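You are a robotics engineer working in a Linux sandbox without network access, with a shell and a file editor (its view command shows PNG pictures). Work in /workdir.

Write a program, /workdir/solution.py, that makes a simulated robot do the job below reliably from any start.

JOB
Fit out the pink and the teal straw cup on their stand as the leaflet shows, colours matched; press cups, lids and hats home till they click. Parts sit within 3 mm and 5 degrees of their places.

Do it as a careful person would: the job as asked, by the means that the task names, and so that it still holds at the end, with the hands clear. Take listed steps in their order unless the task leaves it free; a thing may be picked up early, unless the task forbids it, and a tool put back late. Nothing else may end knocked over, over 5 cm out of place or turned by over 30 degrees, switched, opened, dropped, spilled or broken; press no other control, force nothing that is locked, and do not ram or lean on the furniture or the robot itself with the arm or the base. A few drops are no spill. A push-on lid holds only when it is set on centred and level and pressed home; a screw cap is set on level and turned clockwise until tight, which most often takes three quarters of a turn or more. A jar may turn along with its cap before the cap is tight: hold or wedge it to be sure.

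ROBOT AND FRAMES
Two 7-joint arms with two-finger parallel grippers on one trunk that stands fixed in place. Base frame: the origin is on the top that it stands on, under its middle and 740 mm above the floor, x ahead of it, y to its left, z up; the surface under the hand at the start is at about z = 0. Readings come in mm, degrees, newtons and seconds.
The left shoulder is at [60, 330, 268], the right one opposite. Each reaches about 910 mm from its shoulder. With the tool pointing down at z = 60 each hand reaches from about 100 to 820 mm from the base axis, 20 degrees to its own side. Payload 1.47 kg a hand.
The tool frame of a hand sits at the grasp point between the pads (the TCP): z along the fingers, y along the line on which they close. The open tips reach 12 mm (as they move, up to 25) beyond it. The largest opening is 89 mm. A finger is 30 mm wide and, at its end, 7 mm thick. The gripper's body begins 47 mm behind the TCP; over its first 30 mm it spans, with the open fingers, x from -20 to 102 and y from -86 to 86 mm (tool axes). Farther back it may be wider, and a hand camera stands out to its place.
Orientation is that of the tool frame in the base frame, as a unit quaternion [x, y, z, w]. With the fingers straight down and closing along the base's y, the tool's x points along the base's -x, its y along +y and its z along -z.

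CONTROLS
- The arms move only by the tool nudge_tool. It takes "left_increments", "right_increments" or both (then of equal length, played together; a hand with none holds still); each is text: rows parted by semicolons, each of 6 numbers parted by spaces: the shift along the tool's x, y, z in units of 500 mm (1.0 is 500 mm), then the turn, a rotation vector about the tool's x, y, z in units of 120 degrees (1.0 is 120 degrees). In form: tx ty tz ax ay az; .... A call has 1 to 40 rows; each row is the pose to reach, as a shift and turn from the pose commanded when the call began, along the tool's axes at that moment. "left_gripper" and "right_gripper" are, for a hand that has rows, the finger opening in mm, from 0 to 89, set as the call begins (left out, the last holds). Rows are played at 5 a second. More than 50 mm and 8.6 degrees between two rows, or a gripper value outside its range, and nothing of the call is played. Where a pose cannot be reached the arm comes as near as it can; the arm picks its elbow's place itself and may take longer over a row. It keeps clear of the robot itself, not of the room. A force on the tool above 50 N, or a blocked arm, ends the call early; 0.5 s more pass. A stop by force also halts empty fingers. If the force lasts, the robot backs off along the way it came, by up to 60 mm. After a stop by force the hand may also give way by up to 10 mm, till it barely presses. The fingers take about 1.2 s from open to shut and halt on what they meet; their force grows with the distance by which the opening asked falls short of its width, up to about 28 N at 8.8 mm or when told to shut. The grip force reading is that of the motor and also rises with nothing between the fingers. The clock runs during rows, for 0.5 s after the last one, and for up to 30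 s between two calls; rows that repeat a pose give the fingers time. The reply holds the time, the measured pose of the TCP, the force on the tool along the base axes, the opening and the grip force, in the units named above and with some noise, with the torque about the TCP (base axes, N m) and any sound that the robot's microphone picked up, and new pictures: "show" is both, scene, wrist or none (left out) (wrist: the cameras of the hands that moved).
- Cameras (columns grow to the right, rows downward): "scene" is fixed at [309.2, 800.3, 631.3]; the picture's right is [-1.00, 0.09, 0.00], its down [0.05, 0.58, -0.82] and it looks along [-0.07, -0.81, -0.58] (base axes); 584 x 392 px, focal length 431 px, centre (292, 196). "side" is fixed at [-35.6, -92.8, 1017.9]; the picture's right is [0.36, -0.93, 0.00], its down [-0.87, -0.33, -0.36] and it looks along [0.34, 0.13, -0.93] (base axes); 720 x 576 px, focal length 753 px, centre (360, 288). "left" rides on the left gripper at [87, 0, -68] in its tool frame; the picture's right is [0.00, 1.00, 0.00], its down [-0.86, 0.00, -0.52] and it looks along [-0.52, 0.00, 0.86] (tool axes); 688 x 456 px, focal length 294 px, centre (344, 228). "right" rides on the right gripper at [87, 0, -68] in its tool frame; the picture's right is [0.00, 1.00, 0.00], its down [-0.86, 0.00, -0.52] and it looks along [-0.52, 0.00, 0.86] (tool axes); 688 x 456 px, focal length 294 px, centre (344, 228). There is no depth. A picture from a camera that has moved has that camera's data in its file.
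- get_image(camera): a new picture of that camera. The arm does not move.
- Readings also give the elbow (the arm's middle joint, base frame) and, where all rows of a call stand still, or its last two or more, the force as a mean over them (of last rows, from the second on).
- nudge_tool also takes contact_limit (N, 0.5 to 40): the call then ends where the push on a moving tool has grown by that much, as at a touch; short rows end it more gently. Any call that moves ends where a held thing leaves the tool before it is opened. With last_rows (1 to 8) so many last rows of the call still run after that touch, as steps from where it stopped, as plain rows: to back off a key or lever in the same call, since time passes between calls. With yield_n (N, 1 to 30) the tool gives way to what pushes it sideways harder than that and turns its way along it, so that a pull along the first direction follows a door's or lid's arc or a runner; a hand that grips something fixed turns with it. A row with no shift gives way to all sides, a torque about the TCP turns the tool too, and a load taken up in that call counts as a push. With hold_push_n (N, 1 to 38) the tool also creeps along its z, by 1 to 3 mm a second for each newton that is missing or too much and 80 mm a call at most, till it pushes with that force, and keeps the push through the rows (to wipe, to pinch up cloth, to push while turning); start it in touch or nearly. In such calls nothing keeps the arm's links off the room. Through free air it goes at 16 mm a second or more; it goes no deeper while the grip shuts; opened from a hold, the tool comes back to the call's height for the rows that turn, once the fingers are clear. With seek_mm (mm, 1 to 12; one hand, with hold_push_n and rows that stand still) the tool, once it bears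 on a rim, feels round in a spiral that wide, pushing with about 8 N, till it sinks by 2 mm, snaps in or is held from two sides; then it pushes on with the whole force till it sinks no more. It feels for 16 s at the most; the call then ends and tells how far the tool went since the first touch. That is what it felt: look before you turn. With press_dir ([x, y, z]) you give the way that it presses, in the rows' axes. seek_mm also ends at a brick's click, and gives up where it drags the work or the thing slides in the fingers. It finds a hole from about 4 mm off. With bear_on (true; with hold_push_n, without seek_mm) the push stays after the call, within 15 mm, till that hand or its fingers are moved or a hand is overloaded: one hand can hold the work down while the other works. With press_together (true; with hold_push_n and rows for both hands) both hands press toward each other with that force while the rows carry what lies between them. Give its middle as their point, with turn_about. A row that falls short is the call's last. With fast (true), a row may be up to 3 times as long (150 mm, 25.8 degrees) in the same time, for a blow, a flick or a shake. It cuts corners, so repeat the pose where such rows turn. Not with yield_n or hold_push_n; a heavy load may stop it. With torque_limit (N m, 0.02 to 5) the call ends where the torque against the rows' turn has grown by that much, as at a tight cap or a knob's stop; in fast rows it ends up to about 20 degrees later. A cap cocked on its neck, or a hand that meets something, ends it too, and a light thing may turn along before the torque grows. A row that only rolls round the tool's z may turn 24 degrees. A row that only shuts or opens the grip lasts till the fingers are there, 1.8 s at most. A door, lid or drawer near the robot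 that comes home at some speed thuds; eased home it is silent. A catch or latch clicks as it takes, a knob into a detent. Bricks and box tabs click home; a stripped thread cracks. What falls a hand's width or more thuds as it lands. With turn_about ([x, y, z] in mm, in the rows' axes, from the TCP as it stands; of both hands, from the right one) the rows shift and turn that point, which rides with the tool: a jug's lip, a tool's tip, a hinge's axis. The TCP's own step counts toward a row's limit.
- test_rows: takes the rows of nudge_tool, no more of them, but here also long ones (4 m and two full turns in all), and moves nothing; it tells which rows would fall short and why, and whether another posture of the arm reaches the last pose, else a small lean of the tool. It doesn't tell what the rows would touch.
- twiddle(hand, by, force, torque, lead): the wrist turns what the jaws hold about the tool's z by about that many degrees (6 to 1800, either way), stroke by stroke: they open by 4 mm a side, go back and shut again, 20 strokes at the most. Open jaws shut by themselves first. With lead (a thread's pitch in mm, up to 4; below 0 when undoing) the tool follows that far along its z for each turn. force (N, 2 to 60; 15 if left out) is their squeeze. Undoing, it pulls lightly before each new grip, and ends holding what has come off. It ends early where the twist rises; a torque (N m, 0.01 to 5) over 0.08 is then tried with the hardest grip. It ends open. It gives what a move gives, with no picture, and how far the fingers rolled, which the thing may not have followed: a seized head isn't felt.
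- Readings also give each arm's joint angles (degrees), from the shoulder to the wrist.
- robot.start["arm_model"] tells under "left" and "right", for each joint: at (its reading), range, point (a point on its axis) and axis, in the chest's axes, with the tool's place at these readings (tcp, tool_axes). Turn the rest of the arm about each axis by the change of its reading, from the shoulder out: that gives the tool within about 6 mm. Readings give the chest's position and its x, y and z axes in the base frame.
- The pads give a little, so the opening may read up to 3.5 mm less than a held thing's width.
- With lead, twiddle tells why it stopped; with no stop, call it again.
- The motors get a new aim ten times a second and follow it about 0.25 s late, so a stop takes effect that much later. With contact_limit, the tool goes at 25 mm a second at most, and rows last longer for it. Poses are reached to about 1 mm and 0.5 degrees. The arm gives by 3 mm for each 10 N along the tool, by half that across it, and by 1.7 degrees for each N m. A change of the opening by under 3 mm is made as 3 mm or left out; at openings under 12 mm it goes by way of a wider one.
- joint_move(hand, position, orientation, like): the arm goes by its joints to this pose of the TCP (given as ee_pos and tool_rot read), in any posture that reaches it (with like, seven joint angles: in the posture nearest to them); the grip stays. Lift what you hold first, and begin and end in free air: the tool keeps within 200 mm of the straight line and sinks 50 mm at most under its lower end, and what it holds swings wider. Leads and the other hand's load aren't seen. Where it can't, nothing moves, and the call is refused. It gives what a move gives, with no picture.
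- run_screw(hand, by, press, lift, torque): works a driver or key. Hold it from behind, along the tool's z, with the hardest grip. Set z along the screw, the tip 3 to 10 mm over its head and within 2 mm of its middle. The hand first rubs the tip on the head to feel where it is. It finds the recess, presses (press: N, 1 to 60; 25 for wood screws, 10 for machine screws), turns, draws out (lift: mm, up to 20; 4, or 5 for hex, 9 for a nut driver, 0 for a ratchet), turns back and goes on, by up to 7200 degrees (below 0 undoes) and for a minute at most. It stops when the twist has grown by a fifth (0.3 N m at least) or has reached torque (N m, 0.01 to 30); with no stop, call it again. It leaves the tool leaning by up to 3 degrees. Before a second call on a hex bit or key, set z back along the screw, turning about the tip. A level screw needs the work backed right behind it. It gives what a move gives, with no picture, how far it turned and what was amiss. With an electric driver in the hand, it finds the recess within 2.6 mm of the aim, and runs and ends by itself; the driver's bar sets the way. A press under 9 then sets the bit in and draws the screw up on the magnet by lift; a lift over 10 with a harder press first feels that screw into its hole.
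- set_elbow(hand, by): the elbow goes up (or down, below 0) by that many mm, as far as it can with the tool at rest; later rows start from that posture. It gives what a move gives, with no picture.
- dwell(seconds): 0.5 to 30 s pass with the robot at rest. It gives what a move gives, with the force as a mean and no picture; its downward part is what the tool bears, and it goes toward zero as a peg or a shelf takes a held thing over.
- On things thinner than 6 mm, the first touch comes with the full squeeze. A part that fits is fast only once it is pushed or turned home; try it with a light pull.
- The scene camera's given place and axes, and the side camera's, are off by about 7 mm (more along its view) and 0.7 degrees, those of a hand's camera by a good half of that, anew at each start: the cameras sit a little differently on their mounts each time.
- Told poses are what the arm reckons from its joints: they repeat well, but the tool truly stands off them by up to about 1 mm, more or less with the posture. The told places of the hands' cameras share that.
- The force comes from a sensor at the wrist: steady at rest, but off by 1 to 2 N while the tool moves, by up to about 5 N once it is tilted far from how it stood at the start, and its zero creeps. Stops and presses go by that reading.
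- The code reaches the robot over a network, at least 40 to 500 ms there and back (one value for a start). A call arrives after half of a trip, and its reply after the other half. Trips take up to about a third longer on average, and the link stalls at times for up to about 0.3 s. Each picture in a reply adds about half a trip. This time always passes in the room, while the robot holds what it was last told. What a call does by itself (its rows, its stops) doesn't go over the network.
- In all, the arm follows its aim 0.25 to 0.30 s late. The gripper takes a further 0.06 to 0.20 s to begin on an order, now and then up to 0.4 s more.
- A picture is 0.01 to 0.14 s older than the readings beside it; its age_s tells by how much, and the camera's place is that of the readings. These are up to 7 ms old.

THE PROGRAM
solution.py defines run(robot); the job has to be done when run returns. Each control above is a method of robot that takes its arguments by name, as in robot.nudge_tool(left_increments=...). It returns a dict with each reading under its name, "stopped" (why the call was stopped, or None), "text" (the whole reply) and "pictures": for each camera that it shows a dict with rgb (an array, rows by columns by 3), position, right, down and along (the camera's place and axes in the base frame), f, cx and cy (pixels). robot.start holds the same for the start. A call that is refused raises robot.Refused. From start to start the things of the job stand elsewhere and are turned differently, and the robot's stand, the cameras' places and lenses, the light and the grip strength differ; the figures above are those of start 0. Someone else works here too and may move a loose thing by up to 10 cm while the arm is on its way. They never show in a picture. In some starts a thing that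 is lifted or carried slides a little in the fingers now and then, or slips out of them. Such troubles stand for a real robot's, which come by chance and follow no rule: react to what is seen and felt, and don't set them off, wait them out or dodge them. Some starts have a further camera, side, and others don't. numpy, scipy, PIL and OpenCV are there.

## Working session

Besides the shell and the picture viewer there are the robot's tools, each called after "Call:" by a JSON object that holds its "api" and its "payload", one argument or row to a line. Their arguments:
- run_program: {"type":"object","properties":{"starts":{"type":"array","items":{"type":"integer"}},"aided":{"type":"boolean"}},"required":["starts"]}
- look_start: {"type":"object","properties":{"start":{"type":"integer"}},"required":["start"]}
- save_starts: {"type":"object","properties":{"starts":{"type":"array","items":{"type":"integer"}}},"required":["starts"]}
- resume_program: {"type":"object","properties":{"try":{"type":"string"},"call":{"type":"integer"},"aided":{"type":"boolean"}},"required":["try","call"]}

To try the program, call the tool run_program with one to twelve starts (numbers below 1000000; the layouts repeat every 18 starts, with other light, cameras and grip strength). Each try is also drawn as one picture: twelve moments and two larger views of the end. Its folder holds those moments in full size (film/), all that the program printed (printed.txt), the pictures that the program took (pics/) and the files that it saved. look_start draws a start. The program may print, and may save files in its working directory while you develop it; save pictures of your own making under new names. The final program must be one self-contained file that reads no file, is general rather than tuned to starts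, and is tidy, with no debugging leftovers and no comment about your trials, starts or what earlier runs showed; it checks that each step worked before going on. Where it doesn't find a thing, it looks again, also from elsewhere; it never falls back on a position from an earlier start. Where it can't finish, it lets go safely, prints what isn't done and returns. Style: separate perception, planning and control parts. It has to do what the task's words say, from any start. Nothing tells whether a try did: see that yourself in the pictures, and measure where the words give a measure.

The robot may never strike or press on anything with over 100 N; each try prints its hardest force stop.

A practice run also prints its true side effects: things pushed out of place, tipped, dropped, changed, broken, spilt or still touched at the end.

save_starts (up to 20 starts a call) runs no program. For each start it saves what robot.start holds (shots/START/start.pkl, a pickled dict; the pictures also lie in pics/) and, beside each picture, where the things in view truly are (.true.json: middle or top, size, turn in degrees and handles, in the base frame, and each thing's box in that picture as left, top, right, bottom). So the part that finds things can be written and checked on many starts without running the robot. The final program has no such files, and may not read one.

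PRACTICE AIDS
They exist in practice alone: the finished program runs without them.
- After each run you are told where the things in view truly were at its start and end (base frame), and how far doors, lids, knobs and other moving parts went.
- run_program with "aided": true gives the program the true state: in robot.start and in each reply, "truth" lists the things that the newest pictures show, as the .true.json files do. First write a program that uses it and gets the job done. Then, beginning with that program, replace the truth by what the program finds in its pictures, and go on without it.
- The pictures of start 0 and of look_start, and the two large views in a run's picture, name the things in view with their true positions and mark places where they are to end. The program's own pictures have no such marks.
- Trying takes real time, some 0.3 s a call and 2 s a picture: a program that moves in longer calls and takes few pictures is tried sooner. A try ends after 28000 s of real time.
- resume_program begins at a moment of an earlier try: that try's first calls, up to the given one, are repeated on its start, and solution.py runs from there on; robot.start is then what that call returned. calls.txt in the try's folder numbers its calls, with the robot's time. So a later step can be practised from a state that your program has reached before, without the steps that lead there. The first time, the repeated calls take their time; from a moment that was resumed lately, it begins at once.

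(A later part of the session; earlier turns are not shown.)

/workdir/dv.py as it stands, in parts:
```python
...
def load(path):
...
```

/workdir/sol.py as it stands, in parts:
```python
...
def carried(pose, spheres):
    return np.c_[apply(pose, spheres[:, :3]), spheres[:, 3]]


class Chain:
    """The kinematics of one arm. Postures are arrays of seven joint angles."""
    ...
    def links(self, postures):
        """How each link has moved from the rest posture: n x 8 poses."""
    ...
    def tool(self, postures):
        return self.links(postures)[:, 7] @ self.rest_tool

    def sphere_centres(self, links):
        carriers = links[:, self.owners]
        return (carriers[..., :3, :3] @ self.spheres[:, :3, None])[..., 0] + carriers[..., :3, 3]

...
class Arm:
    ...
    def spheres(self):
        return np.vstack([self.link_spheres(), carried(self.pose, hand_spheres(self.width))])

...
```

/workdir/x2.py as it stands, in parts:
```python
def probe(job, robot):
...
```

```bash
cd /workdir && cat > pr.py <<'E'
import pickle,numpy as np,sol as M,sys
np.set_printoptions(linewidth=200,suppress=True,precision=0)
st=pickle.load(open('shots/0/start.pkl','rb'))
ch={h:M.Chain(st['arm_model'][h],st['chest position'],h) for h in('left','right')}
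D=[d for r in sys.argv[1:] for d in pickle.load(open(f'runs/{r}/probe.pkl','rb'))]
print(len(D),sum(not d['ok'] for d in D))
for d in D:
    if not d['ok']:
        print(d['side'],d['kind'],np.degrees(d['start']),'->',np.degrees(d['goal']),ch[d['side']].tool(d['goal'])[0][:3,3],d['why'][:200].replace('\n',' '))
ok=np.degrees([d['goal'] for d in D if d['ok']]); print(ok.min(0),ok.max(0))
err=np.degrees([d['got']-d['goal'] for d in D if d['ok']]); print(np.abs(err).max(0), np.percentile(np.abs(err),90,axis=0))
E
python3 pr.py 017_start108 017_start115
```

```text
388 11
right 1 [ 42. -18.  16. 141. 103.  -2.   5.] -> [ 84. -28.   0. 149. 160. -68. -60.] [ 162. -203.  224.] every row is in reach
right 1 [ 15. -22.   3. 143. -38.  11.  45.] -> [  -6.  -27.    0.  157. -158.  -58.   57.] [ 193. -250.  171.] every row is in reach
left 1 [114. -66. -29. 159.  55.  16. -49.] -> [  97.  -79.  -30.  164.  -29.   93. -148.] [165. 189. 207.] every row is in reach
left 1 [  58.  -57.   -1.  167.  -16.   49. -144.] -> [ 44. -70.   0. 168. -19.  89. 111.] [216. 288. 205.] left hand would fall short: row 1 (row 1: the arm would meet the robot's body; short by 8.0 mm and 4.0 degrees; another posture of the arm reaches the last pose)
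left 1 [ 55. -39. -29. 152.   8.  57. 102.] -> [ 49. -86. -30. 170. -23.  91. -59.] [206. 275. 190.] every row is in reach
left 1 [ 64. -26. -30. 146.  22.  74.  58.] -> [  33.  -77.  -30.  166.  -29.   89. -153.] [238. 351. 196.] every row is in reach
right 1 [-21. -31.  29. 135.  23.  91. 101.] -> [  1. -79.   0. 171.   8.  87. 101.] [ 208. -295.  200.] every row is in reach
right 1 [  1. -37.   2. 152. -94. -11.  82.] -> [  -7.  -36.    0.  159. -156.  -55.   89.] [ 215. -249.  183.] every row is in reach
right 1 [-11. -74.  51. 140.  34.  72. -97.] -> [  -5.  -85.   30.  171.   30.   93. -108.] [ 191. -242.  177.] every row is in reach
right 1 [ 27. -24.  -1. 150. -56.  10.  28.] -> [  23.  -28.    0.  158. -157.  -58.   60.] [ 135. -194.  171.] every row is in reach
left 1 [ 65. -50. -29. 164.  18.  54.  94.] -> [  68.  -82.  -30.  168.  -30.   92. -120.] [208. 255. 190.] left hand would fall short: row 1 (row 1: the arm would meet the robot's body; short by 47.0 mm and 32.0 degrees; no clear posture reaches the last pose from here; it does with the tool turned by [1.0
[ -62.  -96.  -33.   89. -170.  -69. -162.] [136.  31.  60. 173. 170. 113. 158.]
[7. 4. 7. 1. 7. 4. 6.] [3. 1. 2. 0. 2. 1. 2.]
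```

```bash
cd /workdir && cat >> pr.py <<'E'
def parts(d,q):
    chain=ch[d['side']]; links=chain.links(q); c=chain.sphere_centres(links)[0]; r=chain.spheres[:,3]
    hand=M.carried(links[0,7]@chain.rest_tool,M.COARSE_HAND)
    def g(A,B): return (np.linalg.norm(A[:,None,:3]-B[:,:3],axis=-1)-A[:,None,3]-B[:,3]).min()
    S=np.c_[c,r]; o=chain.owners
    return np.array([g(hand,S[o==0]),g(hand,S[o==1]),g(hand,S[o==2]),g(hand,S[o==3]),g(hand,S[o==4]),g(hand,S[o==5]),g(S[o==6],S[o<=2]),g(S[o==5],S[o<=2]),g(S[o==5],S[o==3]),g(np.vstack([hand,S[o>=3]]),M.MAST_SPHERES)])
print('hand-0 1 2 3 4 5 | 6-<=2 5-<=2 5-3 mast')
R=[(parts(d,d['goal']),d) for d in D]
for p,d in R:
    if not d['ok']: print('NO',p,np.degrees(d['goal']))
print(np.min([p for p,d in R if d['ok']],0))
for p,d in sorted(R,key=lambda x:-x[1]['goal'][3])[:32]: print(d['ok'],p,np.degrees(d['goal']),np.degrees(d['got']))
print()
for p,d in sorted(R,key=lambda x:x[1]['goal'][5])[:32]: print(d['ok'],p,np.degrees(d['start']),np.degrees(d['goal']),np.degrees(d['got']))
E
python3 pr.py 017_start108 017_start115 | tail -n +15
```

```text
hand-0 1 2 3 4 5 | 6-<=2 5-<=2 5-3 mast
NO [ 23.  25. 108. 157. 126.  36. 126. 110.  90.  76.] [ 84. -28.   0. 149. 160. -68. -60.]
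NO [ 16.  19.  77. 156. 144.  38.  84.  88.  82. 221.] [  -6.  -27.    0.  157. -158.  -58.   57.]
NO [ 37.  16. 106. 178. 219.  38. 120.  71.  76. 151.] [  97.  -79.  -30.  164.  -29.   93. -148.]
NO [ 19.  29. 122. 208. 233.  38. 102.  60.  71. 257.] [ 44. -70.   0. 168. -19.  89. 111.]
NO [ 14.  30. 118. 205. 232.  38.  90.  54.  67. 251.] [ 49. -86. -30. 170. -23.  91. -59.]
NO [ 33.  18. 110. 183. 224.  38. 111.  66.  74. 299.] [  33.  -77.  -30.  166.  -29.   89. -153.]
NO [ 14.  24.  91. 208. 235.  38.  93.  52.  65. 256.] [  1. -79.   0. 171.   8.  87. 101.]
NO [ 46.  28.  77. 159. 150.  38.  77.  84.  81. 210.] [  -7.  -36.    0.  159. -156.  -55.   89.]
NO [ 20.  13.  78. 199. 229.  38.  71.  53.  66. 170.] [  -5.  -85.   30.  171.   30.   93. -108.]
NO [ 17.  18.  74. 155. 144.  38.  80.  86.  81. 153.] [  23.  -28.    0.  158. -157.  -58.   60.]
NO [ 32.  19. 109. 204. 230.  38. 100.  60.  72. 207.] [  68.  -82.  -30.  168.  -30.   92. -120.]
[ 14.  12.  51. 146. 124.  35.  53.  12.  60.  39.]
True [ 31.  42. 114. 225. 238.  38.  53.  45.  60. 197.] [  6. -90.  30. 173.  14.  84.  53.] [  6. -91.  30. 174.  15.  84.  53.]
True [ 22.  44. 123. 229. 240.  38.  78.  45.  61. 205.] [-14. -73.   0. 173.   0.  80. -88.] [-15. -73.   1. 173.   1.  80. -89.]
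True [ 30.  50. 128. 236. 242.  38.  84.  48.  63. 118.] [ 64. -70.   0. 172.  -0.  78. -83.] [ 64. -70.  -0. 172.  -0.  78. -82.]
True [ 43.  63. 140. 250. 244.  38.  85.  49.  63. 226.] [  -8.  -67.    0.  172.    0.   75. -114.] [  -7.  -67.   -2.  172.   -2.   75. -112.]
True [ 37.  17.  94. 200. 231.  38.  86.  49.  64. 149.] [-28. -91.   0. 172.  -3.  92.  19.] [-28. -91.  -0. 172.  -3.  92.  20.]
True [ 16.  23.  86. 203. 229.  38.  67.  50.  64. 171.] [ -4. -86.  30. 172.  30.  93.  45.] [ -3. -85.  30. 172.  29.  93.  46.]
True [ 19.  31.  99. 215. 237.  38.  90.  50.  64. 211.] [ 26. -78.   0. 172.   8.  85. 101.] [ 28. -78.  -2. 172.   6.  84. 102.]
True [ 78.  30. 101. 228. 238.  38.  69.  51.  65. 195.] [  8. -96.  30. 171.  29.  83.   6.] [  9. -95.  30. 171.  28.  83.   6.]
True [ 70.  39. 103. 230. 234.  38.  71.  51.  65. 159.] [ -8. -83.  30. 171.  37.  88. -72.] [ -5. -81.  28. 171.  35.  86. -70.]
False [ 14.  24.  91. 208. 235.  38.  93.  52.  65. 256.] [  1. -79.   0. 171.   8.  87. 101.] [-21. -31.  29. 135.  23.  91. 101.]
True [ 43.  61. 137. 248. 244.  38.  91.  52.  65. 182.] [-18. -66.   0. 171.   0.  75. 109.] [-20. -66.   1. 171.   1.  75. 108.]
False [ 20.  13.  78. 199. 229.  38.  71.  53.  66. 170.] [  -5.  -85.   30.  171.   30.   93. -108.] [-11. -74.  51. 140.  34.  72. -97.]
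True [ 58.  62. 130. 239. 242.  38.  93.  53.  66. 144.] [-27. -69.   0. 170.   0.  78.  32.] [-27. -69.  -0. 170.  -0.  78.  32.]
True [ 40.  37. 125. 217. 245.  38.  93.  53.  66. 245.] [ 10. -64.   0. 170.  -0.  74. 157.] [  8. -64.   2. 170.   2.  74. 156.]
True [ 55.  54. 125. 238. 240.  38.  95.  53.  67. 175.] [-21. -77.   0. 170.   5.  81. -42.] [-21. -77.   0. 170.   6.  81. -43.]
True [ 48.  66. 143. 254. 245.  38.  94.  54.  67. 150.] [-26. -64.   0. 170.  -0.  73. -79.] [-25. -64.  -2. 170.  -1.  74. -77.]
True [ 88.  60. 131. 254. 241.  38.  75.  54.  67. 130.] [ 16. -75.  30. 170.  36.  79. -57.] [ 16. -75.  30. 170.  36.  79. -58.]
False [ 14.  30. 118. 205. 232.  38.  90.  54.  67. 251.] [ 49. -86. -30. 170. -23.  91. -59.] [ 55. -39. -29. 152.   8.  57. 102.]
True [ 64.  31.  96. 223. 233.  38.  77.  55.  68. 138.] [-15. -82.  30. 170.  38.  89. -81.] [-11. -80.  28. 170.  35.  87. -78.]
True [ 66.  68. 153. 243. 241.  38.  92.  55.  68. 271.] [ 35. -77.   0. 170. -19.  80.  68.] [ 33. -77.   1. 170. -17.  79.  66.]
True [ 89.  61. 129. 257. 241.  38.  77.  55.  68. 125.] [ 19. -74.  30. 170.  36.  80. -69.] [ 20. -73.  29. 170.  36.  79. -68.]
True [ 20.  38. 128. 211. 234.  38.  92.  55.  68. 258.] [  1. -80. -30. 170. -22.  88.  99.] [  0. -80. -30. 170. -21.  87.  98.]
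True [ 60.  39. 114. 216. 236.  38.  99.  56.  69. 198.] [-16. -75.   0. 169.  -0.  85.  -1.] [-15. -75.  -0. 169.  -0.  85.  -0.]
True [ 26.  35. 110. 220. 234.  38. 100.  57.  69. 234.] [ -7. -77.   0. 169.  -0.  88.  40.] [ -6. -78.  -0. 169.  -0.  88.  40.]
True [ 25.  41. 132. 218. 236.  38.  96.  58.  70. 206.] [ 65. -79. -30. 169. -22.  86. -73.] [ 63. -78. -29. 169. -21.  86. -74.]
True [ 53.  72. 164. 232. 236.  38.  93.  58.  70. 111.] [106. -72. -30. 169. -36.  85. 113.] [111. -75. -33. 168. -39.  89. 117.]
True [ 31.  13.  77. 190. 232.  38. 103.  58.  70. 262.] [   3.  -72.    0.  169.    0.   84. -159.] [   6.  -72.   -2.  169.   -2.   84. -157.]
True [ 78.  39. 108. 234. 239.  38.  81.  58.  70. 137.] [-20. -72.  30. 169.  29.  82.  -3.] [-20. -72.  30. 169.  29.  82.  -3.]
True [ 61.  74. 161. 259. 245.  38. 103.  59.  71. 188.] [  47.  -63.    0.  168.   -8.   73. -101.] [  47.  -62.   -0.  168.   -9.   73. -100.]
True [ 26.  44. 113. 231. 239.  38.  79.  60.  71. 204.] [ 14. -65.  30. 168.   9.  82. 109.] [ 13. -65.  30. 168.   9.  82. 109.]
True [ 37.  49. 135. 235. 241.  38. 104.  60.  71. 182.] [-18. -67.   0. 168.  -8.  79.  95.] [-20. -67.   1. 168.  -7.  79.  93.]
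False [ 19.  29. 122. 208. 233.  38. 102.  60.  71. 257.] [ 44. -70.   0. 168. -19.  89. 111.] [  58.  -57.   -1.  167.  -16.   49. -144.]

True [114.  39.  51. 153. 124.  35. 137. 124.  95. 163.] [  20.  -26.    2.  149. -156.  -62.   70.] [   6.  -27.   16.  143. -141.  -69.  -19.] [   7.  -27.   16.  143. -141.  -69.  -19.]
False [ 23.  25. 108. 157. 126.  36. 126. 110.  90.  76.] [ 42. -18.  16. 141. 103.  -2.   5.] [ 84. -28.   0. 149. 160. -68. -60.] [ 42. -18.  16. 141. 103.  -2.   5.]
True [ 33.  30. 105. 150. 130.  37.  94.  88.  82. 228.] [ 71. -52. -29. 161.  70.  -9. 120.] [ 80. -45. -30. 157. 148. -66.  92.] [ 75. -44. -28. 157. 150. -64.  89.]
True [ 38.  26.  54. 155. 134.  38. 135. 118.  93. 202.] [  7. -17.  17. 146. -53.  -4.  45.] [  13.  -11.    0.  145. -170.  -64.   22.] [   8.  -11.    5.  146. -169.  -64.   21.]
True [ 56.  50. 119. 167. 134.  38. 116.  94.  84. 110.] [ 75. -44. -28. 157. 150. -64.  89.] [136. -57. -30. 155. 134. -64.  55.] [131. -54. -28. 154. 137. -61.  51.]
True [261. 205. 200. 244. 136.  38. 141. 103.  87. 159.] [  -3.  -20.   27.  151. -123.  -58. -119.] [ 19.  -7.  25. 152. -55. -63. -71.] [ 16.  -7.  27. 151. -55. -63. -70.]
True [ 34.  50. 124. 164. 136.  38. 124. 109.  90. 106.] [ 73. -18. -16. 142. 103.  -2.  14.] [109. -28. -30. 149. 158. -63. -34.] [106. -27. -28. 149. 159. -62. -36.]
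True [ 58.  41. 107. 158. 136.  38. 108. 101.  87. 114.] [ 120.  -36.  -16.  152.  169.  -63. -145.] [ 115.  -38.  -30.  152.  160.  -63. -156.] [ 116.  -38.  -31.  152.  160.  -63. -156.]
True [ 42.  31.  94. 155. 136.  38. 105. 101.  87.  82.] [ 46. -23.  23. 144. 109.  12. -20.] [ 119.  -36.  -16.  152.  170.  -63. -145.] [ 120.  -36.  -16.  152.  169.  -63. -145.]
True [ 31.  44. 123. 164. 136.  38. 122. 109.  89. 110.] [ 65. -21.   3. 138.  95.   7.   7.] [114. -34. -30. 149. 161. -62. -43.] [112. -34. -28. 150. 162. -62. -44.]
True [123.  50.  82. 179. 137.  38.  76.  84.  80. 121.] [  1. -54.  13. 164. -60.  12. -99.] [  -6.  -35.   30.  159. -114.  -62.  -44.] [  -3.  -34.   28.  159. -115.  -60.  -43.]
True [ 53.  35.  93. 168. 138.  38. 127. 111.  90. 185.] [ 14. -40.  15. 152. -95. -29.  83.] [  23.  -25.    0.  148. -157.  -61.   71.] [  20.  -26.    2.  149. -156.  -62.   70.]
True [146.  96. 110. 192. 142.  38. 109. 105.  88. 113.] [   7.  -27.   16.  143. -141.  -69.  -19.] [  -7.  -21.   30.  151. -122.  -59. -119.] [  -3.  -20.   27.  151. -123.  -58. -119.]
True [279. 253. 236. 251. 142.  38. 158. 108.  89. 244.] [ 16.  -7.  27. 151. -55. -63. -70.] [ 56. -16.  -3. 150.  55. -59. -14.] [ 58. -16.  -4. 150.  55. -60. -14.]
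True [130.  52.  75. 178. 142.  38.  57.  71.  76.  97.] [ 10. -46.  46. 158. -46. -12. -79.] [   1.  -51.   30.  164. -111.  -59.  -22.] [   3.  -50.   29.  164. -112.  -58.  -22.]
True [130.  52.  75. 178. 142.  38.  57.  71.  76.  97.] [ -7. -53.  30. 162. -47.   9. -30.] [   1.  -51.   30.  164. -111.  -59.  -22.] [   3.  -50.   29.  164. -112.  -58.  -21.]
True [ 72.  62. 126. 182. 143.  38. 148. 126.  96. 150.] [ 31. -19.   5. 129.  90.  10.  79.] [ 87. -23. -30. 142. 167. -59.  46.] [ 84. -23. -28. 142. 168. -58.  45.]
False [ 16.  19.  77. 156. 144.  38.  84.  88.  82. 221.] [ 15. -22.   3. 143. -38.  11.  45.] [  -6.  -27.    0.  157. -158.  -58.   57.] [ 15. -22.   3. 143. -38.  11.  45.]
False [ 17.  18.  74. 155. 144.  38.  80.  86.  81. 153.] [ 27. -24.  -1. 150. -56.  10.  28.] [  23.  -28.    0.  158. -157.  -58.   60.] [ 27. -24.  -1. 150. -56.  10.  28.]
True [ 52.  50. 111. 159. 146.  38.  87.  90.  83. 263.] [ 15. -45.  16. 156. 103.  11. -12.] [ 24. -39.   0. 157. 157. -57. -99.] [ 26. -39.  -1. 157. 156. -58. -96.]
True [ 50.  34.  92. 165. 147.  38. 101.  97.  85. 222.] [  4. -27.  18. 150. -51.  -6.  88.] [  -6.  -29.    0.  154. -156.  -57.   77.] [  -9.  -29.    2.  154. -155.  -57.   75.]
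True [ 34.  52. 112. 160. 147.  38.  86.  89.  82. 278.] [ 24. -25.   1. 151.  95.  12. -10.] [ 21. -29.   0. 157. 156. -57. -68.] [ 22. -29.  -1. 158. 155. -57. -67.]
True [ 42.  39. 114. 176. 149.  38. 126. 112.  91. 127.] [ 58. -16.  -4. 150.  55. -60. -14.] [ 92. -26. -30. 148. 165. -56.  43.] [ 90. -25. -28. 148. 166. -55.  41.]
True [209. 152. 168. 223. 149.  38. 170. 146. 103. 113.] [  -9.  -29.    2.  154. -155.  -57.   75.] [   5.   -2.   30.  134. -132.  -55. -116.] [  12.   -2.   23.  133. -132.  -55. -116.]
True [ 61.  54. 122. 167. 149.  38.  99.  95.  84. 295.] [ 31. -23. -29. 140.  70.   8.  -7.] [  21.  -39.  -30.  155.  153.  -55. -139.] [  24.  -40.  -31.  155.  152.  -56. -137.]
False [ 46.  28.  77. 159. 150.  38.  77.  84.  81. 210.] [  1. -37.   2. 152. -94. -11.  82.] [  -7.  -36.    0.  159. -156.  -55.   89.] [  1. -37.   2. 152. -94. -11.  82.]
True [172. 174. 192. 223. 164.  38. 155. 117.  93.  72.] [ 116.  -38.  -31.  152.  160.  -63. -156.] [126. -24. -30. 146. 120. -47.  91.] [123. -24. -28. 146. 121. -46.  90.]
True [160.  87. 110. 208. 165.  38.  87.  87.  82.  68.] [ 16. -34.  31. 149. -35.  10.  30.] [  14.  -41.   30.  158. -113.  -46.  -13.] [  15.  -40.   29.  158. -114.  -45.  -12.]
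True [170. 105. 127. 223. 166.  38.  85.  72.  76. 137.] [   3.  -50.   29.  164. -112.  -58.  -21.] [ -7. -22.  30. 163. -86. -46. -67.] [ -4. -22.  28. 163. -86. -45. -68.]
True [170. 105. 127. 223. 166.  38.  85.  72.  76. 137.] [  -3.  -34.   28.  159. -115.  -60.  -43.] [ -7. -22.  30. 163. -86. -46. -67.] [ -5. -22.  28. 163. -87. -45. -67.]
True [236. 176. 190. 261. 193.  38. 143. 103.  87. 239.] [  7. -54.  30. 154. -34.   5.  97.] [ 15. -40.  15. 152. -96. -28.  84.] [ 14. -40.  15. 152. -95. -29.  83.]
True [184. 190. 212. 247. 194.  38. 157. 123.  95. 128.] [ 90. -25. -28. 148. 166. -55.  41.] [106. -24. -30. 144. 133. -28.  50.] [105. -24. -30. 143. 136. -28.  48.]
```

```bash
cd /workdir && cat runs/016*/replies.txt runs/01[0-5]*/replies.txt | grep -oE "\[['\"].*$" | sed -E 's/[0-9]+(\.[0-9]+)?/N/g' | sort | uniq -c | sort -rn | head -30 | cut -c1-420; grep -E '^#(29[0-9]|30[0-9]) ' runs/016_start108/replies.txt | cut -c1-200
```

```text
    241 ["stopped in row N (right hand): the force on the tool changed by as much as was asked; the commanded pose now lies on the row's line, as far along as the tool got"]
    149 ["stopped in row N (left hand): the force on the tool changed by as much as was asked; the commanded pose now lies on the row's line, as far along as the tool got"]
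     26 ['heard: snap', "stopped in row N (left hand): the force on the tool changed by as much as was asked; the commanded pose now lies on the row's line, as far along as the tool got"]
     22 ['heard: snap', "stopped in row N (right hand): the force on the tool changed by as much as was asked; the commanded pose now lies on the row's line, as far along as the tool got"]
      4 ['heard: snap']
      1 ['the left tool went since the first touch: [N, N, -N]']
      1 ['stopped in row N (right hand): the held thing left the tool; the commanded pose is now the measured one']
      1 ['stopped in row N (left hand): the held thing left the tool; the commanded pose is now the measured one']
#290 nudge_tool {'left_increments': '2 rows to [0.0, 0.0, 0.0, 0.0, 0.0, 0.0]', 'left_gripper': 89.0} 559.5 [349.8, 346.1, 296.6] [0.3, 0.0, -0.2] [0.0, 0.03, 0.07] 88.8 0.1  []
#291 joint_move {'hand': 'left'} 562.8 [246.4, 328.9, 252.8] [0.1, -0.5, -0.6] [-0.09, 0.08, -0.07] 88.8 0.1  []
#292 joint_move {'hand': 'left'} 565.3 [259.9, 181.5, 303.2] [0.6, -0.3, -1.0] [-0.24, 0.14, -0.1] 88.8 0.1  []
#294 joint_move {'hand': 'left'} 567.3 [231.5, 205.9, 262.6] [0.2, -0.6, -0.6] [-0.26, 0.04, -0.07] 88.8 0.1  []
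#296 joint_move {'hand': 'left'} 568.8 [215.1, 203.9, 249.2] [0.6, -0.2, -0.6] [-0.26, 0.01, -0.09] 88.8 0.2  []
#298 dwell {'seconds': 0.5} 570.1 [215.2, 203.9, 249.0] [0.9, -0.5, -0.6] [-0.27, 0.02, -0.15] 88.8 0.1  []
#299 joint_move {'hand': 'left'} 574.1 [349.2, 305.7, 236.4] [0.5, -0.3, -0.7] [-0.17, 0.11, -0.08] 88.8 0.0  []
#300 joint_move {'hand': 'left'} 577.2 [368.2, 370.0, 296.5] [0.0, 0.0, -0.2] [-0.04, 0.01, 0.02] 88.8 0.1  []
#301 joint_move {'hand': 'right'} 578.2 [162.2, 52.7, 182.3] [0.4, 0.3, 0.4] [-0.04, 0.1, 0.01] 56.8 24.5  []
#302 dwell {'seconds': 0.5} 579.3 [162.2, 52.7, 182.3] [0.3, 0.4, 0.3] [-0.05, 0.08, 0.01] 56.8 24.5  []
#303 get_image {'camera': 'right'}  
#304 joint_move {'hand': 'left'} 584.2 [248.6, 308.4, 348.7] [0.5, -0.4, -1.0] [-0.21, 0.12, -0.1] 88.8 0.1  []
#305 joint_move {'hand': 'left'} 586.4 [274.6, 265.2, 261.8] [0.8, -0.4, -0.5] [-0.24, 0.03, -0.13] 88.8 0.0  []
#306 joint_move {'hand': 'left'} 588.4 [280.7, 194.6, 300.6] [0.3, -0.6, -0.7] [-0.3, 0.0, -0.05] 88.8 0.0  []
#309 joint_move {'hand': 'left'} 589.7 [261.7, 195.8, 281.6] [0.4, -0.6, -0.9] [-0.31, 0.0, -0.07] 88.8 0.1  []
```

```bash
cd /workdir && sed -n '/^#122 /,/^#460 /p' runs/016_start116/dev.txt | cut -c1-250 | head -120
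```

```text
#122 still <stand [286.4, -16.6, 12.5] t0.0 h176> <stand [286.4, -16.4, 12.2] t0.0 h176> [0.72/1216]
#122 still <cupp [293.8, -362.9, 35.3] t89.0 h-44> <cupp [300.0, -357.7, 35.0] t93.5 h143> [0.15/349]
#122 still <cupt [360.6, 305.1, 33.5] t90.0 h-10> <cupt [360.3, 305.8, 32.9] t89.2 h-10> [0.63/167]
#122 still <handlesp [379.7, -274.8, 40.7] t0.0 h91> <handlesp [379.6, -274.7, 40.7] t0.0 h91> [0.77/575]
#122 still <handlest [413.6, 180.5, 40.1] t0.0 h90> <handlest [413.5, 180.6, 40.0] t0.1 h90> [0.81/553]
#122 still <lidp [288.1, -244.2, 17.3] t0.0 h-25> <lidp [287.8, -244.1, 17.2] t0.0 h-25> [0.84/263]
#122 still <lidt [323.4, 200.6, 16.5] t0.0 h-0> <lidt [323.4, 201.0, 16.4] t0.1 h-0> [0.74/287]
#122 still <strawp [386.8, -414.7, 90.0] t0.2 h-7> <strawp [386.7, -414.3, 90.0] t0.1 h-7> [0.79/128]
#122 still <strawt [418.4, 320.9, 90.0] t0.1 h6> <strawt [418.6, 322.8, 90.0] t0.2 h6> [0.81/51]
#122 still <charm [205.0, -327.9, 20.8] t0.0 h31> <charm [205.0, -327.4, 20.8] t0.0 h31> [0.70/454]
#122 still <charm [237.9, 231.3, 20.5] t0.0 h30> <charm [238.1, 230.9, 20.6] t0.1 h30> [0.59/348]
#122 still <hatp [223.1, -380.2, 15.3] t108.5 h-129> <hatp [221.5, -381.7, 15.3] t107.9 h-134> [0.58/175]
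#122 search [('cup', 6)] <cupp [312.5, -319.5, 34.5] t91.4 h-135>
#122 TROUBLE Mishap('the cup is not where it was')
#122 === GRASP <cupp [312.5, -319.5, 34.5] t90.0 h-45>  cost 6.8 w53.6 open72 lean 47/45 grip [36.2, -0.0, 54.7] cpu 128
#126 still <cupp [312.5, -319.5, 34.5] t90.0 h-45> <cupp [311.1, -319.4, 35.5] t92.3 h-54> [0.63/150]
#126 still <handlesp [379.6, -274.7, 40.7] t0.0 h91> <handlesp [378.3, -274.7, 40.8] t0.0 h91> [0.80/261]
#126 still <lidp [287.8, -244.1, 17.2] t0.0 h-25> <lidp [286.5, -243.9, 17.2] t0.0 h-25> [0.81/91]
#126 still <strawp [386.7, -414.3, 90.0] t0.1 h-7> <strawp [386.1, -415.3, 89.9] t0.2 h-7> [0.86/103]
#126 still <charm [205.0, -327.4, 20.8] t0.0 h31> <charm [203.4, -327.5, 20.9] t0.1 h31> [0.66/218]
#126 still <hatp [221.5, -381.7, 15.3] t107.9 h-134> <hatp [219.6, -381.8, 15.3] t107.4 h-135> [0.65/66]
#130 still <cupp [311.1, -319.4, 35.5] t92.3 h-54> <cupp [311.3, -319.2, 36.3] t90.7 h-52> [0.62/179]
#130 still <cupp [311.3, -319.2, 36.3] t90.7 h-52> <cupp [311.0, -319.0, 36.9] t90.3 h-60> [0.63/328]
#139 REFUSED joint_move it found no way there; nothing moved
#141 REFUSED joint_move it found no way there; nothing moved
#144 REFUSED joint_move it found no way there; nothing moved
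#148 held [-0.31, 0.71, -1.02, -0.54, -0.35, -0.02] [0.68/118] true [354.0, -17.0, 189.0] t180 y16.0
#148 still <stand [286.4, -16.4, 12.2] t0.0 h176> <stand [286.1, -17.6, 12.1] t0.0 h176> [0.68/256]
#156 held [-0.13, 1.77, 0.7, 0.74, 0.11, -0.09] [0.60/273] true [354.0, -17.0, 100.0] t180 y16.0
#156 lineup <cupp [354.9, -18.0, 117.6] t0.7 h101> true [354.0, -17.0, 100.0] t180 y16.0 [0.57/271] [0.61/970] [0.40/304] <bootp [355.1, -20.5, 28.9] t0.1 h11> true [355.0, -20.0, 29.0] t0 y-78.0
#159 felt 17.2
#162 pushed 17.3 False
#168 held [0.28, -0.27, 0.2, -0.44, -0.11, -0.07] [0.62/276] true [354.0, -20.0, 99.0] t179 y16.0
#168 lineup <cupp [355.0, -20.2, 117.1] t0.4 h101> true [354.0, -20.0, 99.0] t179 y16.0 [0.60/277] [0.62/969] [0.40/288] <bootp [354.5, -21.4, 29.0] t0.0 h11> true [354.0, -21.0, 29.0] t0 y-78.0
#171 felt 17.1
#174 pushed 16.8 False
#178 felt 16.9
#181 pushed 16.9 False
#185 felt 20.5
#189 felt 16.8
#192 pushed 16.9 False
#196 felt 17.0
#199 pushed 16.6 False
#203 felt 17.1
#206 pushed 17.0 False
#210 felt 20.1
#214 felt 20.8
#218 felt 20.5
#222 felt 20.4
#226 felt 17.1
#229 pushed 17.0 False
#233 felt 21.2
#237 felt 20.6
#239 TROUBLE Mishap('the cup does not go in')
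#246 held [0.58, -2.04, -0.58, -1.44, -0.76, 0.02] [0.68/119] true [354.0, -21.0, 190.0] t179 y30.0
#246 still <stand [286.8, -16.7, 12.3] t0.0 h176> <stand [285.6, -17.3, 12.0] t0.1 h176> [0.71/262]
#253 held [-0.5, 1.09, 0.78, 0.48, 0.42, -0.09] [0.66/221] true [354.0, -21.0, 101.0] t179 y31.0
#253 lineup <cupp [354.4, -20.8, 118.2] t0.9 h116> true [354.0, -21.0, 101.0] t179 y31.0 [0.66/225] [0.58/955] [0.38/303] <bootp [354.0, -20.8, 28.9] t0.1 h11> true [353.0, -21.0, 29.0] t0 y-75.0
#256 felt 16.9
#259 pushed 16.9 False
#265 held [0.0, -0.05, 0.04, -0.06, -0.04, -0.09] [0.66/223] true [354.0, -20.0, 99.0] t180 y31.0
#265 lineup <cupp [354.9, -20.5, 117.0] t0.1 h116> true [354.0, -20.0, 99.0] t180 y31.0 [0.65/224] [0.56/950] [0.40/294] <bootp [354.2, -21.0, 28.8] t0.1 h11> true [354.0, -21.0, 29.0] t0 y-75.0
#268 felt 17.0
#271 pushed 17.0 False
#275 felt 16.9
#278 pushed 17.0 False
#282 felt 16.9
#285 pushed 16.9 False
#289 felt 17.0
#292 pushed 17.0 False
#296 felt 21.1
#300 felt 20.8
#304 felt 20.7
#308 felt 20.9
#312 felt 20.9
#316 felt 20.8
#320 felt 21.0
#324 felt 21.0
#328 felt 20.8
#330 TROUBLE Mishap('the cup does not go in')
#336 held [0.59, -1.56, -0.91, -1.18, -1.08, 0.01] [0.70/121] true [354.0, -21.0, 190.0] t179 y31.0
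#342 === GRASP <cupp [299.8, -345.2, 83.1] t0.2 h-0>  cost 3.3 w53.6 open72 lean 0/0 grip [0.0, -0.0, 93.7] cpu 144
#347 still <cupp [299.8, -345.2, 83.1] t0.2 h-0> <cupp [299.6, -345.6, 83.0] t0.0 h-0> [0.34/300]
#347 still <handlesp [378.3, -274.7, 40.8] t0.0 h91> <handlesp [379.0, -274.5, 40.9] t0.1 h91> [0.75/315]
#347 still <lidp [286.5, -243.9, 17.2] t0.0 h-25> <lidp [287.3, -244.1, 17.3] t0.1 h-25> [0.87/118]
#347 still <strawp [386.1, -415.3, 89.9] t0.2 h-7> <strawp [386.7, -414.7, 90.0] t0.2 h-7> [0.83/110]
#347 still <charm [203.4, -327.5, 20.9] t0.1 h31> <charm [203.4, -327.5, 20.9] t0.1 h31> [0.00/0]
#347 still <hatp [219.6, -381.8, 15.3] t107.4 h-135> <hatp [220.2, -381.1, 15.3] t107.3 h-134> [0.22/6]
#351 still <cupp [299.6, -345.6, 83.0] t0.0 h-0> <cupp [299.4, -345.8, 83.1] t0.0 h-0> [0.36/310]
#351 still <cupp [299.4, -345.8, 83.1] t0.0 h-0> <cupp [299.5, -345.8, 83.2] t0.1 h-0> [0.35/607]
#361 held [-1.72, -1.97, -14.85, -1.78, 1.26, 0.03] [0.38/301] true [354.0, -22.0, 190.0] t180 y135.0
#361 still <stand [286.7, -16.0, 12.1] t0.1 h176> <stand [286.4, -17.6, 12.0] t0.1 h176> [0.72/385]
#370 held [0.14, 0.82, -1.12, 0.26, -0.16, -0.25] [0.46/408] true [354.0, -21.0, 115.0] t180 y135.0
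#370 lineup <cupp [354.2, -21.2, 116.3] t1.9 h56> true [354.0, -21.0, 115.0] t180 y135.0 [0.45/407] [0.62/901] [0.53/226] <bootp [353.3, -19.8, 29.5] t0.2 h11> true [354.0, -21.0, 29.0] t0 y-72.0
#373 felt -0.1
#376 pushed -0.2 False
#382 result <cupp [352.7, -21.1, 77.6] t1.1 h56> true [353.0, -21.0, 78.0] t180 y135.0 off [-1.65, -2.42, -0.87, -1.0, 0.49, 0.0] [0.42/407]
#390 touch False -0.0
#396 touch False -0.0
#402 touch False -0.1
#406 === GRASP <cupt [360.3, 305.8, 32.9] t89.2 h-100>  cost 5.5 w53.6 open72 lean 44/45 grip [44.1, -0.0, 56.1] cpu 181
#409 still <cupt [360.3, 305.8, 32.9] t89.2 h-100> <cupt [359.8, 303.9, 32.5] t89.8 h-123> [0.76/151]
#409 still <handlest [413.5, 180.6, 40.0] t0.1 h90> <handlest [412.9, 179.3, 39.9] t0.0 h90> [0.74/127]
#409 still <lidt [323.4, 201.0, 16.4] t0.1 h-0> <lidt [322.0, 198.7, 16.1] t0.0 h-0> [0.74/134]
#409 still <strawt [418.6, 322.8, 90.0] t0.2 h6> <strawt [418.4, 320.3, 89.8] t0.2 h6> [0.76/104]
#409 still <charm [238.1, 230.9, 20.6] t0.1 h30> <charm [237.1, 229.5, 20.6] t0.1 h30> [0.61/39]
#409 still <hatt [213.8, 314.3, 14.7] t110.5 h104> <hatt [213.2, 311.7, 14.5] t110.5 h99> [0.68/64]
#413 still <cupt [359.8, 303.9, 32.5] t89.8 h-123> <cupt [359.6, 304.0, 32.8] t90.3 h70> [0.66/187]
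#413 still <cupt [359.6, 304.0, 32.8] t90.3 h70> <cupt [359.7, 304.0, 32.8] t90.3 h16> [0.70/341]
#424 held [0.65, -0.0, 0.47, 0.92, 0.9, 0.04] [0.66/92] true [221.0, -14.0, 206.0] t0 y-23.0
#432 held [0.76, -0.57, -0.22, -0.59, -1.0, -0.04] [0.68/188] true [220.0, -14.0, 116.0] t0 y-23.0
#432 lineup <cupt [220.7, -14.0, 117.6] t0.8 h146> true [220.0, -14.0, 116.0] t0 y-23.0 [0.65/189] [0.51/652] [0.53/279] <boott [219.6, -12.9, 29.1] t0.3 h176> true [219.0, -13.0, 29.0] t0 y24.0
#435 felt 1.7
#438 pushed 1.6 False
#444 result <cupt [219.5, -13.1, 79.2] t0.7 h146> true [219.0, -13.0, 79.0] t0 y-23.0 off [-0.1, 0.1, 1.09, -0.56, -0.4, 0.0] [0.61/237]
#450 touch False -0.4
#452 pressed -0.8 [-0.7, 0.8, 3.0] 48.0 True
#457 === GRASP <handlesp [379.0, -274.5, 40.9] t0.1 h91>  cost 3.3 w57.9 open76 lean 0/0 grip [0.0, -0.0, 68.8] cpu 189
#460 still <handlesp [379.0, -274.5, 40.9] t0.1 h91> <handlesp [378.8, -275.0, 40.9] t0.2 h91> [0.77/284]
```

```bash
cd /workdir && cat src/40_perception.py
```

```text
# =====================================================================================
# Perception: pictures, and the fitting of models to their edges
# =====================================================================================

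TINT = np.array([0.58, -1.0, 0.42], np.float32)   # Above 0 on pink, below on teal, 0 on wood.
TINT_SIGNS = {PINK: 1.0, TEAL: -1.0}
LENS_SPREADS = np.r_[3.0, 3.0, 6.0, np.full(3, np.radians(0.35))]
VIEW_SPREADS = np.r_[np.full(3, 0.4), np.full(3, np.radians(0.08))]


@dataclass(eq=False)
class Lens:
    """What is known of a hand camera: its true pose in its told frame, and its colour cast."""
    error: np.ndarray = field(default_factory=lambda: np.eye(4))
    gains: np.ndarray = None


def grey_gains(rgb):
    """Gains that make the picture's pale surfaces neutral."""
    pixels = rgb[::4, ::4].reshape(-1, 3).astype(np.float32)
    pixels = pixels[(pixels.min(1) > 70) & (pixels.max(1) < 245)]
    shares = pixels / pixels.mean(1, keepdims=True)
    cast = np.ones(3, np.float32)
    for tolerance in (0.2, 0.12, 0.08):
        pale = np.abs(shares - cast).max(1) < tolerance
        cast = np.median(shares[pale], axis=0) if pale.any() else cast
    return 1 / cast


class View:
    """A picture from a hand camera, with the pose of that hand. screens are the spheres of
    the robot that may be in the way."""

    def __init__(self, picture, lens, tool, screens):
        self.told = tool @ CAMERA_MOUNT
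        self.focal, self.centre = picture['f'], np.array([picture['cx'], picture['cy']]) - 0.5
        self.lens, self.tool, self.screens = lens, tool, screens
        if lens.gains is None:
            lens.gains = grey_gains(picture['rgb'])
        self.rgb = cv2.GaussianBlur(picture['rgb'] * lens.gains, (0, 0), 0.55)
        self.size = np.array(self.rgb.shape[1::-1])

    @property
    def camera(self):
        return self.told @ self.lens.error

    def project(self, points):
        """Pixels and depths."""
        camera = self.camera
        local = (points - camera[:3, 3]) @ camera[:3, :3]
        depth = np.maximum(local[..., 2], 1e-3)
        return self.centre + self.focal * local[..., :2] / depth[..., None], depth

    def rays(self, pixels):
        local = np.concatenate([(pixels - self.centre) / self.focal,
                                np.ones_like(pixels[..., :1])], -1)
        return unit(local @ self.camera[:3, :3].T)

    def inside(self, pixels, margin=0.0):
        return ((pixels >= margin) & (pixels <= self.size - 1 - margin)).all(-1)

    def hidden(self, points, things):
        """Which points the robot or the things hide."""
        to_eye = self.camera[:3, 3] - points
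        lengths = np.linalg.norm(to_eye, axis=1)
        to_eye = to_eye / lengths[:, None]
        offsets = self.screens[:, :3] - points[:, None]
        along = np.einsum('nki,ni->nk', offsets, to_eye)
        nearest = np.clip(along, 0, lengths[:, None])
        aside = np.einsum('nki,nki->nk', offsets, offsets) - nearest * (2 * along - nearest)
        hidden = (aside < (self.screens[:, 3] + 2.0) ** 2).any(1)
        for thing in things:
            back = inverse(thing.pose)
            starts, ways = apply(back, points), to_eye @ back[:3, :3].T
            ways[np.abs(ways) < 1e-9] = 1e-9
            walls = (np.array([thing.shape.low, thing.shape.high])[:, None] - starts) / ways
            enter = np.maximum(walls.min(0).max(1), 0.8)
            leave = np.minimum(walls.max(0).min(1), lengths)
            rays = np.flatnonzero((enter < leave) & ~hidden)
            travel = enter[rays]
            while len(rays):
                gap = thing.shape.distance(starts[rays] + ways[rays] * travel[:, None])
                hidden[rays[gap < -0.25]] = True
                travel = travel + np.maximum(gap, 0) + 1.2
                going = (gap >= -0.25) & (travel < leave[rays])
                rays, travel = rays[going], travel[going]
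        return hidden


@dataclass
class Contour:
    """The edge points of a thing that a view shows, and what lies on their two sides."""
    view: View
    thing: Thing
    points: np.ndarray      # In the thing's frame.
    across: np.ndarray      # In the picture, toward the inner side.
    inner: np.ndarray
    outer: np.ndarray       # -1 where the background shows.
    shade: np.ndarray       # 1 where the inner side is the brighter, -1 where the darker.


def contour_of(thing, view, things, spacing=3.0):
    edges, pose = thing.shape.edges, thing.pose
    eye = apply(inverse(pose), [view.camera[:3, 3]])[0]
    facing = np.einsum('nki,ni->nk', edges.normals, unit(eye - edges.point))
    rises = edges.normals @ pose[2, :3]
    first = np.where((facing > 0).all(1), rises.argmax(1), facing.argmax(1))
    rows = np.arange(len(first))
    inner, outer = edges.materials[rows, first], edges.materials[rows, 1 - first]
    convex = np.sum(edges.normals[:, 0] * edges.inward[:, 1], axis=1) < 1e-6
    silhouette = (facing.max(1) > 0) & (facing.min(1) <= 0) & convex
    crease = (facing.min(1) > 0.1) & ((inner != outer) | (np.ptp(rises, axis=1) > 0.55))
    pixels, depth = view.project(apply(pose, edges.point))
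    chosen = np.flatnonzero((silhouette | crease) & view.inside(pixels, 5) & (depth > 20))
    ahead = view.project(apply(pose, edges.point[chosen] + 0.1 * edges.tangent[chosen]))[0]
    ahead -= pixels[chosen]
    across = unit(ahead[:, ::-1] * [1, -1])
    toward = np.where(silhouette[chosen, None], -edges.normals[chosen].sum(1),
                      edges.inward[chosen, first[chosen]])
    beside = view.project(apply(pose, edges.point[chosen] + 0.1 * unit(toward)))[0] - pixels[chosen]
    across *= np.sign(np.sum(across * beside, axis=1))[:, None]
    drawn_out = np.linalg.norm(ahead, axis=1) * depth[chosen] / view.focal > 0.025
    chosen, across = chosen[drawn_out], across[drawn_out]
    cells = np.c_[np.floor(pixels[chosen] / spacing), np.round(across)]
    sparse = np.unique(cells, axis=0, return_index=True)[1]
    chosen, across = chosen[sparse], across[sparse]
    seen = ~view.hidden(apply(pose, edges.point[chosen]), things)
    chosen, across = chosen[seen], across[seen]
    inner, outer = (np.where(side == PAINT, thing.colour or WHITE, side) for side in (inner, outer))
    shade = np.where(crease | (rises[rows, first] > 0.5), 1.0, -1.0)
    return Contour(view, thing, edges.point[chosen], across, inner[chosen],
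                   np.where(silhouette & (outer != HOLLOW), -1, outer)[chosen], shade[chosen])


def tint_sign(materials, colour):
    signs = np.select([materials == PINK, materials == TEAL], [1.0, -1.0], 0.0)
    return np.where(materials == GLITTER, TINT_SIGNS.get(colour, 0.0), signs)[:, None]


def edge_strengths(contour, colours):
    """How well each place on the search lines looks like the edge that the model has there."""
    slopes = colours[:, 4:] - colours[:, :-4]
    slopes = (slopes[:, 1:-1] + colours[:, 4:-2] - colours[:, 2:-4]) / 1.6
    outside, inside = colours[:, :-6], colours[:, 6:]
    scale = colours.mean((1, 2))[:, None] + 25
    tint_slope, light_slope = slopes @ TINT / scale, slopes.mean(-1) / scale
    any_slope = np.linalg.norm(slopes, axis=-1) / scale / np.sqrt(3)
    inner_sign = tint_sign(contour.inner, contour.thing.colour)
    outer_sign = tint_sign(contour.outer, contour.thing.colour)
    tinted_inside, tinted_outside = (np.clip(inner_sign * (side @ TINT) / (side.mean(-1) + 15) / 0.3,
                                             0, 1) for side in (inside, outside))
    colour_edge = np.sign(inner_sign - outer_sign) * tint_slope
    shading = contour.shade[:, None] * light_slope * tinted_inside * tinted_outside ** 2
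    inner, outer = contour.inner[:, None], contour.outer[:, None]
    whiteness = (inside.min(-1) / (inside.max(-1) + 1)) ** 2
    return np.select(
        [(inner_sign != 0) & (inner == outer), (inner == GLITTER) & (outer < 0),
         (inner_sign != 0) & (outer < 0), inner_sign != outer_sign,
         (inner == WHITE) & (contour.shade[:, None] > 0), inner == WHITE, inner == BLACK,
         outer == HOLLOW, inner == HOLLOW],
        [1.2 * shading, np.maximum(colour_edge, 0) + 0.4 * any_slope,
         np.maximum(colour_edge * tinted_inside, 1.2 * shading), colour_edge,
         np.where(light_slope > 0, any_slope, 0) * whiteness, 0.6 * any_slope * whiteness,
         -light_slope * (outer < 0) * (inside.max(-1) < 75), light_slope, 0 * light_slope],
        0.7 * any_slope)


def find_edges(contour, reach):
    """Where the picture has each edge, within reach pixels of the model's, and how clearly."""
    view = contour.view
    pixels = view.project(apply(contour.thing.pose, contour.points))[0]
    steps = np.arange(-np.ceil(2 * reach) - 4, np.ceil(2 * reach) + 5) / 2
    lines = pixels[:, None] + steps[:, None] * contour.across[:, None]
    along = contour.across[:, None, ::-1] * [1, -1]
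    colours = np.mean([cv2.remap(view.rgb, (lines + side * along).astype(np.float32), None,
                                 cv2.INTER_LINEAR, borderMode=cv2.BORDER_REPLICATE)
                       for side in (-1.2, 0, 1.2)], axis=0)
    strengths = edge_strengths(contour, colours)
    before, here, after = strengths[:, :-2], strengths[:, 1:-1], strengths[:, 2:]
    steps = steps[4:-4]
    peaks = np.where((here >= before) & (here > after), np.clip(here, 0, None), 0)
    rows = np.arange(len(pixels))
    best = (np.sqrt(peaks) * np.exp(-0.7 * (steps / reach) ** 2)).argmax(1)
    before, here, after = before[rows, best], here[rows, best], after[rows, best]
    offsets = steps[best] + 0.25 * (before - after) / np.minimum(before - 2 * here + after, -1e-6)
    clearness = np.clip((peaks[rows, best] - 0.025) / 0.12, 0, 1)
    return pixels + np.where(clearness > 0, offsets, 0)[:, None] * contour.across, clearness


@dataclass
class Belief:
    """Where a thing is expected, and how firmly: the inverse covariance of its twist."""
    thing: Thing
    pose: np.ndarray
    firmness: np.ndarray
    views: list = None      # The only views to look for it in, if not in all.
    riders: tuple = ()      # Things that are fixed to it.


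def belief(thing, across=10.0, up=10.0, tilt=10.0, yaw=10.0, axes=np.eye(3), pivot=(0, 0, 0),
           spin=0.0):
    """A belief in a thing's present pose, with spreads in mm and degrees along the given axes.
    It turns about the pivot, a point of its own, and by spin about its own z besides."""
    spreads = np.r_[np.broadcast_to(across, 2), up, np.radians(np.r_[np.broadcast_to(tilt, 2), yaw])]
    modes = np.c_[np.kron(np.eye(2), axes) * spreads, np.r_[0, 0, 0, thing.pose[:3, 2] * np.radians(spin)]]
    modes[:3] += np.cross(thing.pose[:3, :3] @ pivot, modes[3:].T).T
    return Belief(thing, thing.pose, np.linalg.inv(modes @ modes.T))


@dataclass
class Fit:
    """The share of a thing's expected edges that were found, their count and its covariance."""
    support: float
    count: int
    covariance: np.ndarray

    @property
    def merit(self):
        return self.support * self.count ** 0.3

    def refutes(self, least):
        """Whether many edges should have shown, and no more than this share did."""
        return self.count >= ENOUGH_EDGES and self.support <= least


ENOUGH_EDGES = 40
EDGE_NOISE = 0.7    # In pixels.


def edge_rates(contour, found, origin):
    """The distances from the model's edges to those found, and their rates of change
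    with a twist of the thing about the origin and with a twist of the lens."""
    view, points = contour.view, apply(contour.thing.pose, contour.points)
    pixels, depth = view.project(points)
    slant = np.sum(contour.across * (pixels - view.centre), axis=1)
    local = np.c_[view.focal * contour.across, -slant] / depth[:, None]
    pull = local @ view.camera[:3, :3].T
    return (np.sum((found - pixels) * contour.across, axis=1),
            np.c_[pull, np.cross(points - origin, pull)],
            -np.c_[local, np.cross(apply(inverse(view.camera), points), local)])


def fit(beliefs, views, others=(), reaches=(6, 4, 2.5, 1.5, 1.5), lenses=(), keep_shifts=False):
    """Moves the things, and the given lenses, till the models' edges lie on the pictures'.
    Each view may shift a little, since the arms know their poses only so well."""
    things = [each.thing for each in beliefs]
    carriers = {thing: each.thing for each in beliefs for thing in (each.thing, *each.riders)}
    mounts = {thing: inverse(carrier.pose) @ thing.pose for thing, carrier in carriers.items()}
    scene = list(dict.fromkeys([*carriers, *others]))
    copies = {view: copy(view) for each in beliefs for view in each.views or views}
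    items = [*things, *lenses, *copies.values()]
    slots = {item: np.arange(6 * k, 6 * k + 6) for k, item in enumerate(items)}
    for reach in reaches:
        contours = [contour_of(thing, copies[view], scene) for each in beliefs
                    for thing in (each.thing, *each.riders) for view in each.views or views]
        matches = [(each, *find_edges(each, reach)) for each in contours if len(each.points)]
        for width in (0.8 * reach, 0.5 * reach, 0.4 * reach):
            priors = [(each.thing, each.firmness, twist_between(each.thing.pose, each.pose))
                      for each in beliefs]
            priors += [(lens, np.diag(LENS_SPREADS ** -2), twist_between(lens.error, np.eye(4)))
                       for lens in lenses]
            priors += [(shifted, np.diag(VIEW_SPREADS ** -2),
                        twist_between(np.eye(4), inverse(shifted.told) @ view.told))
                       for view, shifted in copies.items()]
            matrix, vector, tallies = normal_equations(priors, matches, width, slots, carriers)
            step = np.linalg.solve(matrix, vector)
            poses = {thing: twisted(thing.pose, step[slots[thing]]) for thing in things}
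            for thing, carrier in carriers.items():
                thing.pose = twisted(poses[carrier] @ mounts[thing], np.zeros(6))
            for lens in lenses:
                lens.error = lens.error @ twisted(np.eye(4), step[slots[lens]])
            for shifted in copies.values():
                shifted.told = shifted.told @ twisted(np.eye(4), step[slots[shifted]])
    if keep_shifts:
        for view, shifted in copies.items():
            view.told = shifted.told
    covariance = np.linalg.inv(matrix)
    return [Fit(tallies[thing][0] / max(tallies[thing][1], 1), int(tallies[thing][1]),
                covariance[np.ix_(slots[thing], slots[thing])]) for thing in things]


def fit_widely(expected, motions, views, others):
    """Fits a thing from where it is expected and from where each motion would bring it.
    It is left at the best result, the first if that is about as good."""
    things = (expected.thing, *expected.riders)
    starts, results = [thing.pose for thing in things], []
    for motion in (np.eye(4), *motions):
        for thing, start in zip(things, starts):
            thing.pose = motion @ start
        found = fit([replace(expected, pose=motion @ expected.pose)], views, others,
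                    (6, 4, 2.5, 1.5))[0]
        results.append((found.merit * (1 if results else 1.04), found,
                        [thing.pose for thing in things]))
    _, found, poses = max(results, key=lambda result: result[0])
    for thing, pose in zip(things, poses):
        thing.pose = pose
    return found


def ring_of(radius, count=6):
    """Level shifts to all sides."""
    angles = np.arange(count) * 2 * np.pi / count
    return pose_of(position=radius * np.c_[np.cos(angles), np.sin(angles), 0 * angles])


def normal_equations(priors, matches, width, slots, carriers):
    """One robust least-squares step, and for each thing its edges found and expected."""
    matrix, vector = np.zeros((6 * len(slots),) * 2), np.zeros(6 * len(slots))
    for item, firmness, pull in priors:
        matrix[np.ix_(slots[item], slots[item])] += firmness
        vector[slots[item]] += firmness @ pull
    tallies = {thing: np.zeros(2) for thing in carriers.values()}
    for contour, found, clearness in matches:
        thing = carriers[contour.thing]
        misses, rates, view_rates = edge_rates(contour, found, thing.pose[:3, 3])
        index = np.concatenate([slots[item] for item in (thing, contour.view, contour.view.lens)
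                                if item in slots])
        rates = np.hstack([rates, view_rates, view_rates])[:, :len(index)]
        weights = clearness / (1 + (misses / width) ** 2) ** 2 / EDGE_NOISE ** 2
        matrix[np.ix_(index, index)] += rates.T @ (rates * weights[:, None])
        vector[index] += rates.T @ (misses * weights)
        tallies[thing] += clearness @ np.exp(-(misses / 1.1) ** 2), len(misses)
    return matrix, vector, tallies
```

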